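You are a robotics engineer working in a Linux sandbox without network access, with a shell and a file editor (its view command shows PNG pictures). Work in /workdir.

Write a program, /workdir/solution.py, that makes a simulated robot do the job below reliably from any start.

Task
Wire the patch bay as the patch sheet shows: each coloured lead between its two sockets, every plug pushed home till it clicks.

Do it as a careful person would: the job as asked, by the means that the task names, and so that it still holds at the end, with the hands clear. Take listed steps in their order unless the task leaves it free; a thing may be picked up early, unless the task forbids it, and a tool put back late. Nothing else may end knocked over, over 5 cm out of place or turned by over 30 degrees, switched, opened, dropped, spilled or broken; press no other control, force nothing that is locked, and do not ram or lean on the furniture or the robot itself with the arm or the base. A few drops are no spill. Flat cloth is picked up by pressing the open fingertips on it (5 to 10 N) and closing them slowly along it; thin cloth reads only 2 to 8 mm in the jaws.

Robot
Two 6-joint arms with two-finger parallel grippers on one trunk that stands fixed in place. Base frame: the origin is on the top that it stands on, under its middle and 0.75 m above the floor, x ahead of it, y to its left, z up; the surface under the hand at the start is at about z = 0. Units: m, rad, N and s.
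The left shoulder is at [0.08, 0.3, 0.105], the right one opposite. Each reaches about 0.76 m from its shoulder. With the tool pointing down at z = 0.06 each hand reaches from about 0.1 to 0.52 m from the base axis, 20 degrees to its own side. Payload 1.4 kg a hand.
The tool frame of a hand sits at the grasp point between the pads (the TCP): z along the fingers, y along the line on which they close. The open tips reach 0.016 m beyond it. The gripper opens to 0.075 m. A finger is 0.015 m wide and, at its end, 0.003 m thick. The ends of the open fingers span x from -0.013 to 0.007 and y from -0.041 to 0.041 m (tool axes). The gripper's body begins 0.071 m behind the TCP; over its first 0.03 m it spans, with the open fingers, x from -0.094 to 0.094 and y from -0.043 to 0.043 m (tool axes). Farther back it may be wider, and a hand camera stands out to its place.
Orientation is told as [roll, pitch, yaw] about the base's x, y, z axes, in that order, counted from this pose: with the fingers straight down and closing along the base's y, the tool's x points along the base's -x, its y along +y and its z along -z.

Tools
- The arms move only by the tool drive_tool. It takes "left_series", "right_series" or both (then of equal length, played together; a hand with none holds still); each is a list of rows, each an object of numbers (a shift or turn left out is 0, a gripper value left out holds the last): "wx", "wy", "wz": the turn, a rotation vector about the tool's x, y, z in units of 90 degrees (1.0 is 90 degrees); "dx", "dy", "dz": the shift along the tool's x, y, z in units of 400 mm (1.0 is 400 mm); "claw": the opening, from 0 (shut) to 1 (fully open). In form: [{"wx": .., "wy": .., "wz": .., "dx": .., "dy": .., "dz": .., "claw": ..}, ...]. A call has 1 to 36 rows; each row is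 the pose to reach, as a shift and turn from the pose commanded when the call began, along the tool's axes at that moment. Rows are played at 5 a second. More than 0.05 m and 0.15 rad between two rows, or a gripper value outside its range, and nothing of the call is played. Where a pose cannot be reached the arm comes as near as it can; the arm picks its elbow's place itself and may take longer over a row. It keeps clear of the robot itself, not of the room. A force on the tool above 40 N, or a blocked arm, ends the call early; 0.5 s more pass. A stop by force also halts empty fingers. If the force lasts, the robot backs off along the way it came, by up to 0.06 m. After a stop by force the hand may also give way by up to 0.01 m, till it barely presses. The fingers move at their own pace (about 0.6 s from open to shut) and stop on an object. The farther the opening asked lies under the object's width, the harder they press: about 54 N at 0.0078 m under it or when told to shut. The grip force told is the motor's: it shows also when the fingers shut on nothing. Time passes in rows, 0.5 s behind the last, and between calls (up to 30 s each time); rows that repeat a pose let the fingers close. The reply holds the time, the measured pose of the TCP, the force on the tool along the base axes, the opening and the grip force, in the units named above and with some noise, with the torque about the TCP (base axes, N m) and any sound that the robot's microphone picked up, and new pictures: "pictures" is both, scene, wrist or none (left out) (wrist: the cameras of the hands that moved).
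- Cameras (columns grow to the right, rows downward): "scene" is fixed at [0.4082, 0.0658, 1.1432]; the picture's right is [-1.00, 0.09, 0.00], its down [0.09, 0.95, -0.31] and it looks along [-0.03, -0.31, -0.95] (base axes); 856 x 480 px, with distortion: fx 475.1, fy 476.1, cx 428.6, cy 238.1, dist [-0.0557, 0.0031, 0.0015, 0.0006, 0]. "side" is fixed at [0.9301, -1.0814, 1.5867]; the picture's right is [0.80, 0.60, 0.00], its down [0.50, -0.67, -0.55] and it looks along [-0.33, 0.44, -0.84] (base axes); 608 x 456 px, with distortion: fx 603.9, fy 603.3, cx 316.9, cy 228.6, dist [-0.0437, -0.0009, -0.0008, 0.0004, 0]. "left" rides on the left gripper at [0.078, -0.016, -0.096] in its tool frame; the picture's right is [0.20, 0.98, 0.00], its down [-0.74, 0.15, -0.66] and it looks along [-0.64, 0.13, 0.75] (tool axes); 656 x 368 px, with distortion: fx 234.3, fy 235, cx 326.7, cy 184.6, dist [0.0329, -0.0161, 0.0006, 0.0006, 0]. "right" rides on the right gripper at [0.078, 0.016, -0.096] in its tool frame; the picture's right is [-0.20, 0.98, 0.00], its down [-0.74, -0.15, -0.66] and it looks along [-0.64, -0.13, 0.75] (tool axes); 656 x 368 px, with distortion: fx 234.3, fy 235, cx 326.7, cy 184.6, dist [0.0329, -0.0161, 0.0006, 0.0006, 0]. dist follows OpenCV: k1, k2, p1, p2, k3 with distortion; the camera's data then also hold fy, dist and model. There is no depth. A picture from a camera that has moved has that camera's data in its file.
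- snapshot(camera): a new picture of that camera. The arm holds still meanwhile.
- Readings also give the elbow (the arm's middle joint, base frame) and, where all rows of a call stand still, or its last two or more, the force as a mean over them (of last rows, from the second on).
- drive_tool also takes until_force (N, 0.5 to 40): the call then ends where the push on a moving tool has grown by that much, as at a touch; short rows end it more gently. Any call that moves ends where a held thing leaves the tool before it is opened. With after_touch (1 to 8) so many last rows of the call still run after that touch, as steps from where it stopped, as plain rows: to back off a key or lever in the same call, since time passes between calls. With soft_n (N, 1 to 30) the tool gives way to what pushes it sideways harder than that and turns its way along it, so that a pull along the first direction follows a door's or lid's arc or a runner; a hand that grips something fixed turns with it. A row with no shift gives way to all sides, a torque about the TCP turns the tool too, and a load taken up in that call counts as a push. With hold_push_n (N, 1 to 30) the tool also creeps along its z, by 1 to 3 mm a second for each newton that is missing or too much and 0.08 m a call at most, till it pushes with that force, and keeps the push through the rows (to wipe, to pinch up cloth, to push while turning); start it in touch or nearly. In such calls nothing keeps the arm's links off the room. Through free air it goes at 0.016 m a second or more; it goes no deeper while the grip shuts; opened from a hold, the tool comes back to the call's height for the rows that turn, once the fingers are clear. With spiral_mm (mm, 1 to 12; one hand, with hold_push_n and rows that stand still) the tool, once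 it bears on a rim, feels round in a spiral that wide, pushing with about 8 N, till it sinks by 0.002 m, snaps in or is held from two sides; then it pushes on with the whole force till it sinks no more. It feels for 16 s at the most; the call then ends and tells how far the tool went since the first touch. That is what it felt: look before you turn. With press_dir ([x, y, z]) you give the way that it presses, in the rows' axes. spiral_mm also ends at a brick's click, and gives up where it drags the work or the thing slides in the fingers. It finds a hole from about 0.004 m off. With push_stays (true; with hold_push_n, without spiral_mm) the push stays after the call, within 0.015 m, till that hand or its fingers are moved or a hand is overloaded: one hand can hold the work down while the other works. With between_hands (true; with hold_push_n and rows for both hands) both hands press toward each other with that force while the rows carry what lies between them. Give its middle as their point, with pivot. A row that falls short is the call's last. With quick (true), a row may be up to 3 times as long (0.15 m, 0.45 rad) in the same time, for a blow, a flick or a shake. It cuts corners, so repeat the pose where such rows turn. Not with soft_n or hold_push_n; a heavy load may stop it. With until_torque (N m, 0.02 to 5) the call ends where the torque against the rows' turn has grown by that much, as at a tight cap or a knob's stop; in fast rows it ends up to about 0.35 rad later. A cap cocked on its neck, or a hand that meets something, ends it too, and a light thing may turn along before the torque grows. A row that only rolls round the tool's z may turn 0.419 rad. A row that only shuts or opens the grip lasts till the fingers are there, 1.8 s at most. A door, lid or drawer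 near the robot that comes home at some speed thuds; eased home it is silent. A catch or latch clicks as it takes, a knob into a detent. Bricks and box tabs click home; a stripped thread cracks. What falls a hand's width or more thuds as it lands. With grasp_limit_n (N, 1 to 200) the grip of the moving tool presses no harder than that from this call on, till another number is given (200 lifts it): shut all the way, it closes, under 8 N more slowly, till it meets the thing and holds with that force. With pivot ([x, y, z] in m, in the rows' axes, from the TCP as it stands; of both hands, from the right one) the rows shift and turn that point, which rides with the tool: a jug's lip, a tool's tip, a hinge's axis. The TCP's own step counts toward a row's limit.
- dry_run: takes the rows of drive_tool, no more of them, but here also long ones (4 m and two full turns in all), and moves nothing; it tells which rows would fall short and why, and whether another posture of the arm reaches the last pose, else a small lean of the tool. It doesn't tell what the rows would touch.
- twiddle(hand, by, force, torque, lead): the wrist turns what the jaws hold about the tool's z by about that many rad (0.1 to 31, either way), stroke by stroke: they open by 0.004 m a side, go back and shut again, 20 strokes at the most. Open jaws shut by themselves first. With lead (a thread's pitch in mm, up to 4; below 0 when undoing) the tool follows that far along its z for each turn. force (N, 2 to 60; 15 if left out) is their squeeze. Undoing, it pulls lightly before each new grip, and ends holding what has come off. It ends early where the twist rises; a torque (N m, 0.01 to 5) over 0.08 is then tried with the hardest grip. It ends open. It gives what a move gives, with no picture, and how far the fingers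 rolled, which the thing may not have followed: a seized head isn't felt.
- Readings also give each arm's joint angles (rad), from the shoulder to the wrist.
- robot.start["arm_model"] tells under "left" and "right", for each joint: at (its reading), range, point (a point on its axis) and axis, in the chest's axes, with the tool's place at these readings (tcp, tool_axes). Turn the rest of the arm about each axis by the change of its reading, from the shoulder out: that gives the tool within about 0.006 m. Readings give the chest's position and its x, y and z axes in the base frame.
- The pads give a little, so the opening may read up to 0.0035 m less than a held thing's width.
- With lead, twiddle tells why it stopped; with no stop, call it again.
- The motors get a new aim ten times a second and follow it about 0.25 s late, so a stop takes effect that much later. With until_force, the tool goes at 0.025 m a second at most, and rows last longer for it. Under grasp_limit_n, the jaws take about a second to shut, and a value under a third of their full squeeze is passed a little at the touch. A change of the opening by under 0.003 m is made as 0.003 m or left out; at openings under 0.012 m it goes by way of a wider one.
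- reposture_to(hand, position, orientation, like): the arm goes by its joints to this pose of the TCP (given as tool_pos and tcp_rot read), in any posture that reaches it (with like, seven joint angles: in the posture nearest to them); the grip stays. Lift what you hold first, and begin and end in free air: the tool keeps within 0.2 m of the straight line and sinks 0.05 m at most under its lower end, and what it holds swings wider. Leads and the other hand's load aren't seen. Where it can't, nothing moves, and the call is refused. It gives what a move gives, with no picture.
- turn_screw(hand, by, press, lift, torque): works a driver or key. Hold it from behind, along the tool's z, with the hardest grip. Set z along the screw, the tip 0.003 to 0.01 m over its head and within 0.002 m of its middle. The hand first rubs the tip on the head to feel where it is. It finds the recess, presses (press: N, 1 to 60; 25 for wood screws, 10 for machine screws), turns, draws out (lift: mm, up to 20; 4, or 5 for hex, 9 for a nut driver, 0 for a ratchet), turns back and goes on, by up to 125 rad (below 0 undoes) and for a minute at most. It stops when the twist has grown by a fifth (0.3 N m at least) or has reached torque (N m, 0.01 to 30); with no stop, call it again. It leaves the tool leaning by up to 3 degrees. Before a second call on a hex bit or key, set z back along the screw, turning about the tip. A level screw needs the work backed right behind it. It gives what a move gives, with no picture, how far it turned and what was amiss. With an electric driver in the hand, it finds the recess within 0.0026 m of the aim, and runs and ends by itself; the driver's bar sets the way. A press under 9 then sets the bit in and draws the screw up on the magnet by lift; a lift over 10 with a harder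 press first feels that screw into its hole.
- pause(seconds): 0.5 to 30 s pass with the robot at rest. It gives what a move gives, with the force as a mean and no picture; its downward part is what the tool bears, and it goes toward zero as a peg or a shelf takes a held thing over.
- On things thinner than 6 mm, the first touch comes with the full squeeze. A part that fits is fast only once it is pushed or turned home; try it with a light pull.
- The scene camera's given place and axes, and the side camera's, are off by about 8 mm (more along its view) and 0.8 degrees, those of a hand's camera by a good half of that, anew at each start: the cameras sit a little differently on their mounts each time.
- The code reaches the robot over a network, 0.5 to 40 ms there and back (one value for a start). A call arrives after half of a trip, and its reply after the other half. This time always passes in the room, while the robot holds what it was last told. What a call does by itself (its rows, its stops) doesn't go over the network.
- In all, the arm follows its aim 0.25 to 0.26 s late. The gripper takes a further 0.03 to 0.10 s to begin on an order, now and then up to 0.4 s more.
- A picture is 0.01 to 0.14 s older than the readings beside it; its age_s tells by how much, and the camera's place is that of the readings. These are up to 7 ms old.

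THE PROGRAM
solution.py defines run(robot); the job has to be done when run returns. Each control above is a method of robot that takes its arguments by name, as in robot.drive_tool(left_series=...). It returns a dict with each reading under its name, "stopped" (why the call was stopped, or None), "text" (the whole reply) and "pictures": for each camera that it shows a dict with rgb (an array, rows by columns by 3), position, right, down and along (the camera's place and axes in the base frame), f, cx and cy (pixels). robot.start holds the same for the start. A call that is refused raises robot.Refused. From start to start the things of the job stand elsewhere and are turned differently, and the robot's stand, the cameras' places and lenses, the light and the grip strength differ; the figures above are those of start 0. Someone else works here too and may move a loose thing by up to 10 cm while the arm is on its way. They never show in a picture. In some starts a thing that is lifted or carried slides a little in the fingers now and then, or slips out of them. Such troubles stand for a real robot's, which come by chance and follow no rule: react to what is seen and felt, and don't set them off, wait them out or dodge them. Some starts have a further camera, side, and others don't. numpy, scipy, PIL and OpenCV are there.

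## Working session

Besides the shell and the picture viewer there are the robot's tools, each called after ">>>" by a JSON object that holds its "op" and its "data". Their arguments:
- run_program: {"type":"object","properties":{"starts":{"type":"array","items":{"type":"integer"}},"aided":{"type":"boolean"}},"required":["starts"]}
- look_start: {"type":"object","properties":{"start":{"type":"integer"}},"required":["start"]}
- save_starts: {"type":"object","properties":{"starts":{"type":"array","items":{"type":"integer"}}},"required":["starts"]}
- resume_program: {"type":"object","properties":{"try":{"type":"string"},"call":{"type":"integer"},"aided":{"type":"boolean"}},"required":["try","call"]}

Start 0 reads:
clock: 0.0
left_tool_pos: [0.3973, 0.2969, 0.1099]
left_tcp_rot: [-0.003, 0.022, 0.002]
left_force: [0.1, -0.2, -0.3]
left_wrist_torque: [-0.02, -0.02, 0.02]
left_width: 0.075
left_grasp_force: 0.0
left_joint angles: [0.007, 0.449, 0.0, 1.337, 1.379, 1.567, 0.007]
left_elbow: [0.195, 0.2989, 0.3431]
right_tool_pos: [0.1873, -0.6292, 0.1174]
right_tcp_rot: [-0.017, 0.003, -0.006]
right_force: [-0.5, 0.3, -0.2]
right_wrist_torque: [-0.02, -0.01, 0.0]
right_width: 0.075
right_grasp_force: 0.0
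right_joint angles: [-1.086, 0.372, 0.0, 1.414, 1.344, 1.583, -1.08]
right_elbow: [0.1139, -0.4029, 0.3509]
chest position: [-0.0001, -0.0001, 0.105]
chest axes: [[1.0, 0.0, 0.0], [0.0, 1.0, 0.0], [0.0, 0.0, 1.0]]
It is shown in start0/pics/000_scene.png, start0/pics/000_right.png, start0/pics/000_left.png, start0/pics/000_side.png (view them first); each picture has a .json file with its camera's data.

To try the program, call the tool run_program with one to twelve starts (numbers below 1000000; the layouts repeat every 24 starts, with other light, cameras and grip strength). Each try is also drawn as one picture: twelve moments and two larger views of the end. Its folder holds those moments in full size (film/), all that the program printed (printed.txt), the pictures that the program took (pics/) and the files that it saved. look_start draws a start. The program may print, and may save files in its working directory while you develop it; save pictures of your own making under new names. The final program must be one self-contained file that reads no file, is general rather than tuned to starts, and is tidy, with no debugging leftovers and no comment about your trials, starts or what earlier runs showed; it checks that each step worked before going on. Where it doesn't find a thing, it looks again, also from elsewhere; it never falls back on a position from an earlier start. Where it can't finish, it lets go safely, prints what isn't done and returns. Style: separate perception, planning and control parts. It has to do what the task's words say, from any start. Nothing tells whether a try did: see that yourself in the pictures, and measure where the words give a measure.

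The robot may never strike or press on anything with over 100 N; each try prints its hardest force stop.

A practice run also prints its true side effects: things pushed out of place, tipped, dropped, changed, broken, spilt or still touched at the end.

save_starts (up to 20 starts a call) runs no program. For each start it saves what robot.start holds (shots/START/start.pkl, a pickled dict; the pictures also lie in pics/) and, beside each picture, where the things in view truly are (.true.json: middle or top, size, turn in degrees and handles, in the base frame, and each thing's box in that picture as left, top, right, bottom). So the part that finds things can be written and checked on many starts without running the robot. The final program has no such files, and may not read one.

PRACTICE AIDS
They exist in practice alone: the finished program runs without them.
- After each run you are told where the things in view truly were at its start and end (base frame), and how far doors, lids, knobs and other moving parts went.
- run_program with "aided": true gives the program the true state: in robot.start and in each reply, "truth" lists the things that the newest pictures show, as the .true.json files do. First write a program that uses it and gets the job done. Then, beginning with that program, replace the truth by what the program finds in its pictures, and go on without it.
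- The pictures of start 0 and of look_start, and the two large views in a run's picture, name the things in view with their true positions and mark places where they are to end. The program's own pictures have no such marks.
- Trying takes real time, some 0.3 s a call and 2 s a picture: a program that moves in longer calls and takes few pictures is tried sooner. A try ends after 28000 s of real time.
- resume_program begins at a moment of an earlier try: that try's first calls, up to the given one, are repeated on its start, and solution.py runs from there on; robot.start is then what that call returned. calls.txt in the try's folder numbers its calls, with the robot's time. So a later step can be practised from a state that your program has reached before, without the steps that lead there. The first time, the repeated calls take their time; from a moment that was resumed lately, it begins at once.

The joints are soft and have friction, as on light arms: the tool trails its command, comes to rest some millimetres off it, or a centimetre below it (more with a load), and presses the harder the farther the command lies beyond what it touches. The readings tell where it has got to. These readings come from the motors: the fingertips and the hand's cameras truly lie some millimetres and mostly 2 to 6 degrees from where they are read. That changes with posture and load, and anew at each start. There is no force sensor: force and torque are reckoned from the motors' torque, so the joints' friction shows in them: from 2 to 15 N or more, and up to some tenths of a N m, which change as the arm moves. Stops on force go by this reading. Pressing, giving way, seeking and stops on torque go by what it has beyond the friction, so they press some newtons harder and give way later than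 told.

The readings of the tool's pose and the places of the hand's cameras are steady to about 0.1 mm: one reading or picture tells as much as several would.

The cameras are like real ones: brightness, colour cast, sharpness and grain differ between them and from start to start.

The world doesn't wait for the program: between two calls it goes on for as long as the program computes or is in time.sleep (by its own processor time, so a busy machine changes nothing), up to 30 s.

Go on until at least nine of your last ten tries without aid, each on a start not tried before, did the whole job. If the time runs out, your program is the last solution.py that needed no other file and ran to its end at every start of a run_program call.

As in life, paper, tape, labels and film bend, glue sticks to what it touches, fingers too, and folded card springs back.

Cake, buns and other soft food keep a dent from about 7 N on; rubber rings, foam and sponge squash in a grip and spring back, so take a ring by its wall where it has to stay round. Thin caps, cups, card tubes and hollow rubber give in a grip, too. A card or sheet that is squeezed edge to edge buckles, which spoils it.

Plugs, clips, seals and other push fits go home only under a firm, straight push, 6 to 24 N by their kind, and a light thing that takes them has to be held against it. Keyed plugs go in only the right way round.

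```bash
cd /workdir; ls -laR . | head -50; cat start0/pics/*.json
```

```text
.:
total 16
drwxr-xr-x  4 agent agent 4096 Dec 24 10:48 .
drwxr-xr-x 22 root  root  4096 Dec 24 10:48 ..
drwxr-xr-x  2 agent agent 4096 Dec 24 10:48 pics
drwxr-xr-x  3 agent agent 4096 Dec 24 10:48 start0

./pics:
total 8
drwxr-xr-x 2 agent agent 4096 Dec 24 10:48 .
drwxr-xr-x 4 agent agent 4096 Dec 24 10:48 ..

./start0:
total 12
drwxr-xr-x 3 agent agent 4096 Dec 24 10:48 .
drwxr-xr-x 4 agent agent 4096 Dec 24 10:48 ..
drwxr-xr-x 2 agent agent 4096 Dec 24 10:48 pics

./start0/pics:
total 1564
drwxr-xr-x 2 agent agent   4096 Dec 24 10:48 .
drwxr-xr-x 3 agent agent   4096 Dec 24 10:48 ..
-rw-r--r-- 1 agent agent    274 Jan  1  1970 000_left.json
-rw-r--r-- 1 agent agent 217989 Jan  1  1970 000_left.png
-rw-r--r-- 1 agent agent    278 Jan  1  1970 000_right.json
-rw-r--r-- 1 agent agent 375530 Jan  1  1970 000_right.png
-rw-r--r-- 1 agent agent    276 Jan  1  1970 000_scene.json
-rw-r--r-- 1 agent agent 544846 Jan  1  1970 000_scene.png
-rw-r--r-- 1 agent agent    277 Jan  1  1970 000_side.json
-rw-r--r-- 1 agent agent 426674 Jan  1  1970 000_side.png
{"position": [0.3218, 0.282, 0.2084], "right": [-0.2034, 0.979, 0.0012], "down": [0.7539, 0.1559, 0.6383], "along": [0.6247, 0.1308, -0.7699], "f": 234.3, "cx": 326.7, "cy": 184.6, "fy": 235.0, "dist": [0.0329, -0.0161, 0.0006, 0.0006, 0], "model": "radial", "age_s": 0.098}{"position": [0.1096, -0.6116, 0.2128], "right": [0.2088, 0.9778, -0.0182], "down": [0.7408, -0.146, 0.6556], "along": [0.6384, -0.1504, -0.7549], "f": 234.3, "cx": 326.7, "cy": 184.6, "fy": 235.0, "dist": [0.0329, -0.0161, 0.0006, 0.0006, 0], "model": "radial", "age_s": 0.108}{"position": [0.4082, 0.0658, 1.1432], "right": [-0.9955, 0.0946, 0.0], "down": [0.0899, 0.9469, -0.3088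], "along": [-0.0292, -0.3074, -0.9511], "f": 475.1, "cx": 428.6, "cy": 238.1, "fy": 476.1, "dist": [-0.0557, 0.0031, 0.0015, 0.0006, 0], "model": "radial", "age_s": 0.106}{"position": [0.9301, -1.0814, 1.5867], "right": [0.8012, 0.5984, 0.0], "down": [0.5012, -0.6711, -0.5463], "along": [-0.3269, 0.4377, -0.8376], "f": 603.9, "cx": 316.9, "cy": 228.6, "fy": 603.3, "dist": [-0.0437, -0.0009, -0.0008, 0.0004, 0], "model": "radial", "age_s": 0.11}
```

View /workdir/start0/pics/000_scene.png

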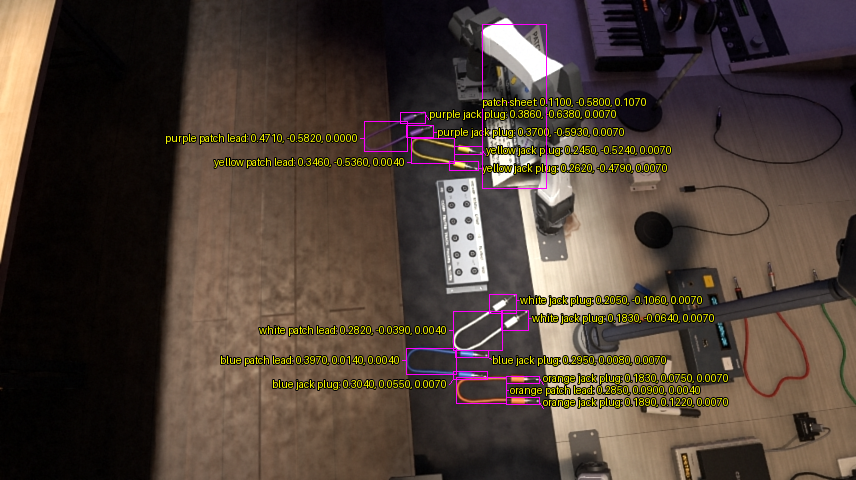

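View /workdir/start0/pics/000_right.png

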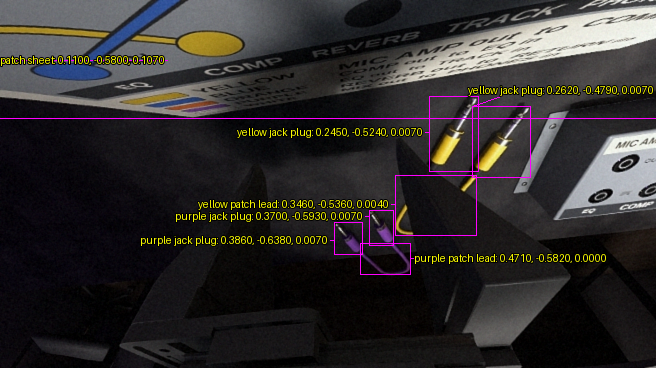

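View /workdir/start0/pics/000_left.png

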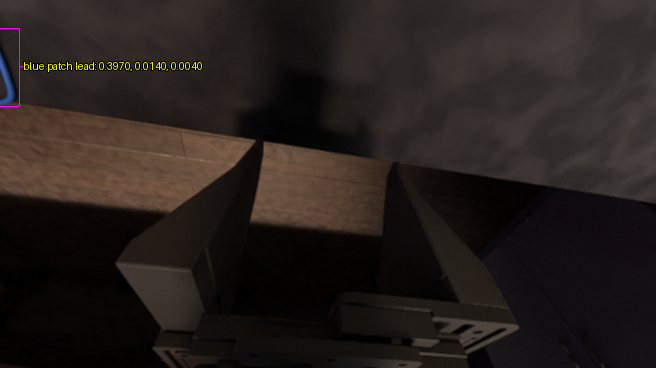

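View /workdir/start0/pics/000_side.png

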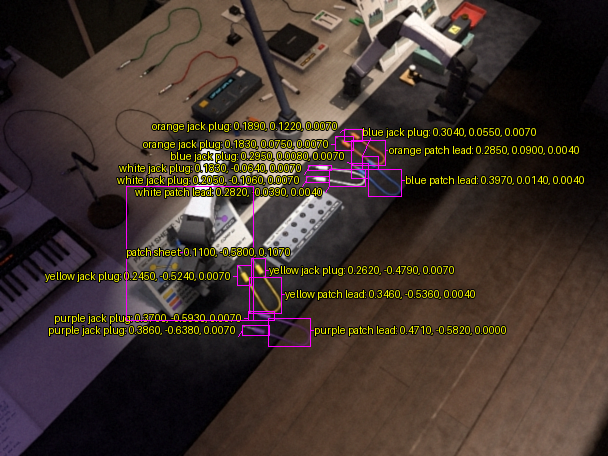

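>>> {"op": "save_starts", "data": {"starts": [0,1,2,3,4,5,6,7,8,9,10,11]}}

```text
shots/0: start.pkl, pics/000_scene.true.json, pics/000_right.true.json, pics/000_left.true.json, pics/000_side.true.json
shots/1: start.pkl, pics/000_scene.true.json, pics/000_right.true.json, pics/000_left.true.json, pics/000_side.true.json
shots/2: start.pkl, pics/000_scene.true.json, pics/000_right.true.json, pics/000_left.true.json, pics/000_side.true.json
shots/3: start.pkl, pics/000_scene.true.json, pics/000_right.true.json, pics/000_left.true.json, pics/000_side.true.json
shots/4: start.pkl, pics/000_scene.true.json, pics/000_right.true.json, pics/000_left.true.json, pics/000_side.true.json
shots/5: start.pkl, pics/000_scene.true.json, pics/000_right.true.json, pics/000_left.true.json, pics/000_side.true.json
shots/6: start.pkl, pics/000_scene.true.json, pics/000_right.true.json, pics/000_left.true.json, pics/000_side.true.json
shots/7: start.pkl, pics/000_scene.true.json, pics/000_right.true.json, pics/000_left.true.json, pics/000_side.true.json
shots/8: start.pkl, pics/000_scene.true.json, pics/000_right.true.json, pics/000_left.true.json, pics/000_side.true.json
shots/9: start.pkl, pics/000_scene.true.json, pics/000_right.true.json, pics/000_left.true.json, pics/000_side.true.json
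shots/10: start.pkl, pics/000_scene.true.json, pics/000_right.true.json, pics/000_left.true.json, pics/000_side.true.json
shots/11: start.pkl, pics/000_scene.true.json, pics/000_right.true.json, pics/000_left.true.json, pics/000_side.true.json
```

```bash
cd /workdir; nproc; free -g; python3 -c "import sys,numpy,scipy,cv2,PIL;print(sys.version,numpy.__version__,scipy.__version__,cv2.__version__,PIL.__version__)"; pip list 2>/dev/null; fc-list | head -20
```

```text
2
               total        used        free      shared  buff/cache   available
Mem:               3           0           3           0           0           3
Swap:              0           0           0
3.13.15 (main, Aug  5 2026, 12:25:43) [GCC 15.3.0] 2.3.5 1.16.1 4.12.0 12.3.0bash: fc-list: command not found
```

```bash
cd /workdir; ls -R shots/0; cat shots/0/pics/000_scene.true.json; echo; python3 -c "
import pickle
d=pickle.load(open('shots/0/start.pkl','rb'))
for k,v in d.items():
    if k=='pictures':
        for c,p in v.items():
            print(c,{a:(b if a!='rgb' else b.shape) for a,b in p.items()})
    else: print(k,':',v)
"
```

```text
shots/0:
pics
start.pkl

shots/0/pics:
000_left.json
000_left.png
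000_left.true.json
000_right.json
000_right.png
000_right.true.json
000_scene.json
000_scene.png
000_scene.true.json
000_side.json
000_side.png
000_side.true.json
{"time_s": 0.0, "things": [{"name": "purple patch lead", "centre": [0.471, -0.582, 0.0], "corners": [[0.406, -0.58, 0.007], [0.422, -0.626, 0.007], [0.52, -0.586, -0.007], [0.506, -0.551, -0.003]], "top_z": 0.007, "box": [364, 121, 407, 151]}, {"name": "purple jack plug", "centre": [0.386, -0.638, 0.007], "size": [0.014, 0.014, 0.077], "yaw": 109.0, "tilt": 90, "foot_top_z": [-0.001, 0.015], "box": [400, 112, 425, 123]}, {"name": "purple jack plug", "centre": [0.37, -0.593, 0.007], "size": [0.014, 0.014, 0.077], "yaw": 109.0, "tilt": 90, "foot_top_z": [-0.001, 0.015], "box": [406, 125, 433, 137]}, {"name": "yellow patch lead", "centre": [0.346, -0.536, 0.004], "corners": [[0.28, -0.537, 0.007], [0.382, -0.57, 0.003], [0.395, -0.54, 0.003], [0.297, -0.492, 0.007]], "top_z": 0.007, "box": [411, 138, 454, 163]}, {"name": "yellow jack plug", "centre": [0.245, -0.524, 0.007], "size": [0.014, 0.014, 0.077], "yaw": 69.0, "tilt": 90, "foot_top_z": [0.0, 0.014], "box": [454, 146, 482, 154]}, {"name": "yellow jack plug", "centre": [0.262, -0.479, 0.007], "size": [0.014, 0.014, 0.077], "yaw": 70.0, "tilt": 90, "foot_top_z": [0.0, 0.014], "box": [449, 161, 478, 170]}, {"name": "white patch lead", "centre": [0.282, -0.039, 0.004], "corners": [[0.216, -0.046, 0.007], [0.238, -0.088, 0.007], [0.332, -0.035, 0.003], [0.323, -0.006, 0.003]], "top_z": 0.007, "box": [453, 311, 502, 350]}, {"name": "white jack plug", "centre": [0.205, -0.106, 0.007], "size": [0.014, 0.014, 0.077], "yaw": 118.0, "tilt": 90, "foot_top_z": [0.0, 0.014], "box": [489, 294, 516, 313]}, {"name": "white jack plug", "centre": [0.183, -0.064, 0.007], "size":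 [0.014, 0.014, 0.077], "yaw": 118.0, "tilt": 90, "foot_top_z": [0.0, 0.014], "box": [501, 310, 528, 330]}, {"name": "blue patch lead", "centre": [0.397, 0.014, 0.004], "corners": [[0.332, 0.001, 0.007], [0.436, -0.01, 0.003], [0.446, 0.025, 0.003], [0.341, 0.048, 0.007]], "top_z": 0.007, "box": [406, 348, 456, 374]}, {"name": "blue jack plug", "centre": [0.295, 0.008, 0.007], "size": [0.014, 0.014, 0.077], "yaw": 80.0, "tilt": 90, "foot_top_z": [0.0, 0.014], "box": [455, 350, 488, 357]}, {"name": "blue jack plug", "centre": [0.304, 0.055, 0.007], "size": [0.014, 0.014, 0.077], "yaw": 79.0, "tilt": 90, "foot_top_z": [0.0, 0.014], "box": [453, 371, 487, 379]}, {"name": "orange patch lead", "centre": [0.285, 0.09, 0.004], "corners": [[0.221, 0.07, 0.007], [0.328, 0.068, 0.003], [0.33, 0.105, 0.003], [0.226, 0.118, 0.007]], "top_z": 0.007, "box": [456, 377, 506, 403]}, {"name": "orange jack plug", "centre": [0.183, 0.075, 0.007], "size": [0.014, 0.014, 0.077], "yaw": 83.0, "tilt": 90, "foot_top_z": [0.0, 0.014], "box": [506, 376, 539, 383]}, {"name": "orange jack plug", "centre": [0.189, 0.122, 0.007], "size": [0.014, 0.014, 0.077], "yaw": 83.0, "tilt": 90, "foot_top_z": [0.0, 0.014], "box": [506, 397, 539, 404]}, {"name": "patch sheet", "centre": [0.11, -0.58, 0.107], "size": [0.34, 0.153, 0.213], "yaw": 89.0, "tilt": 0, "foot_top_z": [0.0, 0.213], "box": [482, 24, 546, 188]}]}
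stopped : None
text : clock: 0.0
left_tool_pos: [0.3973, 0.2969, 0.1099]
left_tcp_rot: [-0.003, 0.022, 0.002]
left_force: [0.1, -0.2, -0.3]
left_wrist_torque: [-0.02, -0.02, 0.02]
left_width: 0.075
left_grasp_force: 0.0
left_joint angles: [0.007, 0.449, 0.0, 1.337, 1.379, 1.567, 0.007]
left_elbow: [0.195, 0.2989, 0.3431]
right_tool_pos: [0.1873, -0.6292, 0.1174]
right_tcp_rot: [-0.017, 0.003, -0.006]
right_force: [-0.5, 0.3, -0.2]
right_wrist_torque: [-0.02, -0.01, 0.0]
right_width: 0.075
right_grasp_force: 0.0
right_joint angles: [-1.086, 0.372, 0.0, 1.414, 1.344, 1.583, -1.08]
right_elbow: [0.1139, -0.4029, 0.3509]
chest position: [-0.0001, -0.0001, 0.105]
chest axes: [[1.0, 0.0, 0.0], [0.0, 1.0, 0.0], [0.0, 0.0, 1.0]]
clock : 0.0
left_tool_pos : [0.3973, 0.2969, 0.1099]
left_tcp_rot : [-0.003, 0.022, 0.002]
left_force : [0.1, -0.2, -0.3]
left_wrist_torque : [-0.02, -0.02, 0.02]
left_width : 0.075
left_grasp_force : 0.0
left_joint angles : [0.007, 0.449, 0.0, 1.337, 1.379, 1.567, 0.007]
left_elbow : [0.195, 0.2989, 0.3431]
right_tool_pos : [0.1873, -0.6292, 0.1174]
right_tcp_rot : [-0.017, 0.003, -0.006]
right_force : [-0.5, 0.3, -0.2]
right_wrist_torque : [-0.02, -0.01, 0.0]
right_width : 0.075
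right_grasp_force : 0.0
right_joint angles : [-1.086, 0.372, 0.0, 1.414, 1.344, 1.583, -1.08]
right_elbow : [0.1139, -0.4029, 0.3509]
chest position : [-0.0001, -0.0001, 0.105]
chest axes : [[1.0, 0.0, 0.0], [0.0, 1.0, 0.0], [0.0, 0.0, 1.0]]
scene {'position': array([0.4082, 0.0658, 1.1432]), 'right': array([-0.9955,  0.0946,  0.    ]), 'down': array([ 0.0899,  0.9469, -0.3088]), 'along': array([-0.0292, -0.3074, -0.9511]), 'f': 475.1, 'cx': 428.6, 'cy': 238.1, 'fy': 476.1, 'dist': array([-0.0557,  0.0031,  0.0015,  0.0006,  0.    ]), 'model': 'radial', 'age_s': 0.106, 'rgb': (480, 856, 3)}
right {'position': array([ 0.1096, -0.6116,  0.2128]), 'right': array([ 0.2088,  0.9778, -0.0182]), 'down': array([ 0.7408, -0.146 ,  0.6556]), 'along': array([ 0.6384, -0.1504, -0.7549]), 'f': 234.3, 'cx': 326.7, 'cy': 184.6, 'fy': 235.0, 'dist': array([ 0.0329, -0.0161,  0.0006,  0.0006,  0.    ]), 'model': 'radial', 'age_s': 0.108, 'rgb': (368, 656, 3)}
left {'position': array([0.3218, 0.282 , 0.2084]), 'right': array([-0.2034,  0.979 ,  0.0012]), 'down': array([0.7539, 0.1559, 0.6383]), 'along': array([ 0.6247,  0.1308, -0.7699]), 'f': 234.3, 'cx': 326.7, 'cy': 184.6, 'fy': 235.0, 'dist': array([ 0.0329, -0.0161,  0.0006,  0.0006,  0.    ]), 'model': 'radial', 'age_s': 0.098, 'rgb': (368, 656, 3)}
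side {'position': array([ 0.9301, -1.0814,  1.5867]), 'right': array([0.8012, 0.5984, 0.    ]), 'down': array([ 0.5012, -0.6711, -0.5463]), 'along': array([-0.3269,  0.4377, -0.8376]), 'f': 603.9, 'cx': 316.9, 'cy': 228.6, 'fy': 603.3, 'dist': array([-0.0437, -0.0009, -0.0008,  0.0004,  0.    ]), 'model': 'radial', 'age_s': 0.11, 'rgb': (456, 608, 3)}
arm_model : {'left': {'at': [0.00628, 0.4489, 0.0, 1.33727, 1.37811, 1.56713, 0.0075], 'range': [[-2.58309, 3.01942], [-1.53589, 2.05949], [0.0, 0.0], [0.03491, 3.05433], [-1.53589, 1.53589], [0.03491, 3.10669], [-2.05949, 2.05949]], 'point': [[0.06, 0.3, -0.0409], [0.08, 0.2998, 0.0], [0.08, 0.2998, 0.0], [0.1946, 0.2991, 0.2379], [0.4467, 0.2975, 0.2441], [0.4845, 0.2973, 0.1692], [0.4442, 0.2974, 0.1348]], 'axis': [[0.0, 0.0, -1.0], [0.0063, 1.0, 0.0], [0.0, 0.0, 0.0], [0.0063, 1.0, 0.0], [0.0063, 1.0, 0.0], [0.9997, -0.0063, -0.0228], [0.0228, 0.0035, 0.9997]], 'slides': [False, False, False, False, False, False, False], 'tcp': [0.3973, 0.2969, 0.0049], 'tool_axes': [[-0.9997, -0.0012, 0.0228], [-0.0013, 1.0, -0.0035], [-0.0228, -0.0035, -0.9997]]}, 'right': {'at': [-1.08647, 0.37193, 0.0, 1.41337, 1.34321, 1.58214, -1.08088], 'range': [[-2.58309, 3.01942], [-1.53589, 2.05949], [0.0, 0.0], [0.03491, 3.05433], [-1.53589, 1.53589], [0.03491, 3.10669], [-2.05949, 2.05949]], 'point': [[0.06, -0.3, -0.0409], [0.0693, -0.3177, 0.0], [0.0693, -0.3177, 0.0], [0.114, -0.4026, 0.246], [0.2314, -0.6257, 0.2525], [0.2503, -0.6615, 0.179], [0.2317, -0.6272, 0.1432]], 'axis': [[0.0, 0.0, 1.0], [0.885, 0.4657, 0.0], [0.0, 0.0, 0.0], [0.885, 0.4657, 0.0], [0.885, 0.4657, 0.0], [-0.4656, 0.8849, -0.0132], [-0.0039, -0.0169, -0.9999]], 'slides': [False, False, False, False, False, False, False], 'tcp': [0.1872, -0.6292, 0.0124], 'tool_axes':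 [[-1.0, 0.0056, 0.0038], [0.0056, 0.9998, -0.0169], [-0.0039, -0.0169, -0.9999]]}}
```

>>> {"op": "save_starts", "data": {"starts": [12,13,14,15,16,17,18,19,20,21,22,23]}}

```text
shots/12: start.pkl, pics/000_scene.true.json, pics/000_right.true.json, pics/000_left.true.json, pics/000_side.true.json
shots/13: start.pkl, pics/000_scene.true.json, pics/000_right.true.json, pics/000_left.true.json, pics/000_side.true.json
shots/14: start.pkl, pics/000_scene.true.json, pics/000_right.true.json, pics/000_left.true.json, pics/000_side.true.json
shots/15: start.pkl, pics/000_scene.true.json, pics/000_right.true.json, pics/000_left.true.json, pics/000_side.true.json
shots/16: start.pkl, pics/000_scene.true.json, pics/000_right.true.json, pics/000_left.true.json, pics/000_side.true.json
shots/17: start.pkl, pics/000_scene.true.json, pics/000_right.true.json, pics/000_left.true.json, pics/000_side.true.json
shots/18: start.pkl, pics/000_scene.true.json, pics/000_right.true.json, pics/000_left.true.json, pics/000_side.true.json
shots/19: start.pkl, pics/000_scene.true.json, pics/000_right.true.json, pics/000_left.true.json, pics/000_side.true.json
shots/20: start.pkl, pics/000_scene.true.json, pics/000_right.true.json, pics/000_left.true.json, pics/000_side.true.json
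shots/21: start.pkl, pics/000_scene.true.json, pics/000_right.true.json, pics/000_left.true.json, pics/000_side.true.json
shots/22: start.pkl, pics/000_scene.true.json, pics/000_right.true.json, pics/000_left.true.json, pics/000_side.true.json
shots/23: start.pkl, pics/000_scene.true.json, pics/000_right.true.json, pics/000_left.true.json, pics/000_side.true.json
```

```bash
cd /workdir; mkdir -p v; cat > mont.py <<'E'
import cv2,numpy as np,sys
def mont(ims,cols,scale=1.0,labels=None):
    h=max(i.shape[0] for i in ims);w=max(i.shape[1] for i in ims)
    rows=(len(ims)+cols-1)//cols
    M=np.zeros((rows*h,cols*w,3),np.uint8)
    for k,i in enumerate(ims):
        if i.ndim==2: i=cv2.cvtColor(i,cv2.COLOR_GRAY2BGR)
        i=i.copy()
        if labels: cv2.putText(i,str(labels[k]),(4,18),cv2.FONT_HERSHEY_SIMPLEX,0.6,(0,255,0),2)
        M[(k//cols)*h:(k//cols)*h+i.shape[0],(k%cols)*w:(k%cols)*w+i.shape[1]]=i
    if scale!=1: M=cv2.resize(M,None,fx=scale,fy=scale,interpolation=cv2.INTER_AREA if scale<1 else cv2.INTER_CUBIC)
    return M
E
python3 -c "
from mont import *
for g in range(4):
    ims=[cv2.imread(f'shots/{s}/pics/000_scene.png') for s in range(g*6,g*6+6)]
    cv2.imwrite(f'v/scene{g}.png',mont(ims,2,1,list(range(g*6,g*6+6))))
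"
```

```text
(no output)
```

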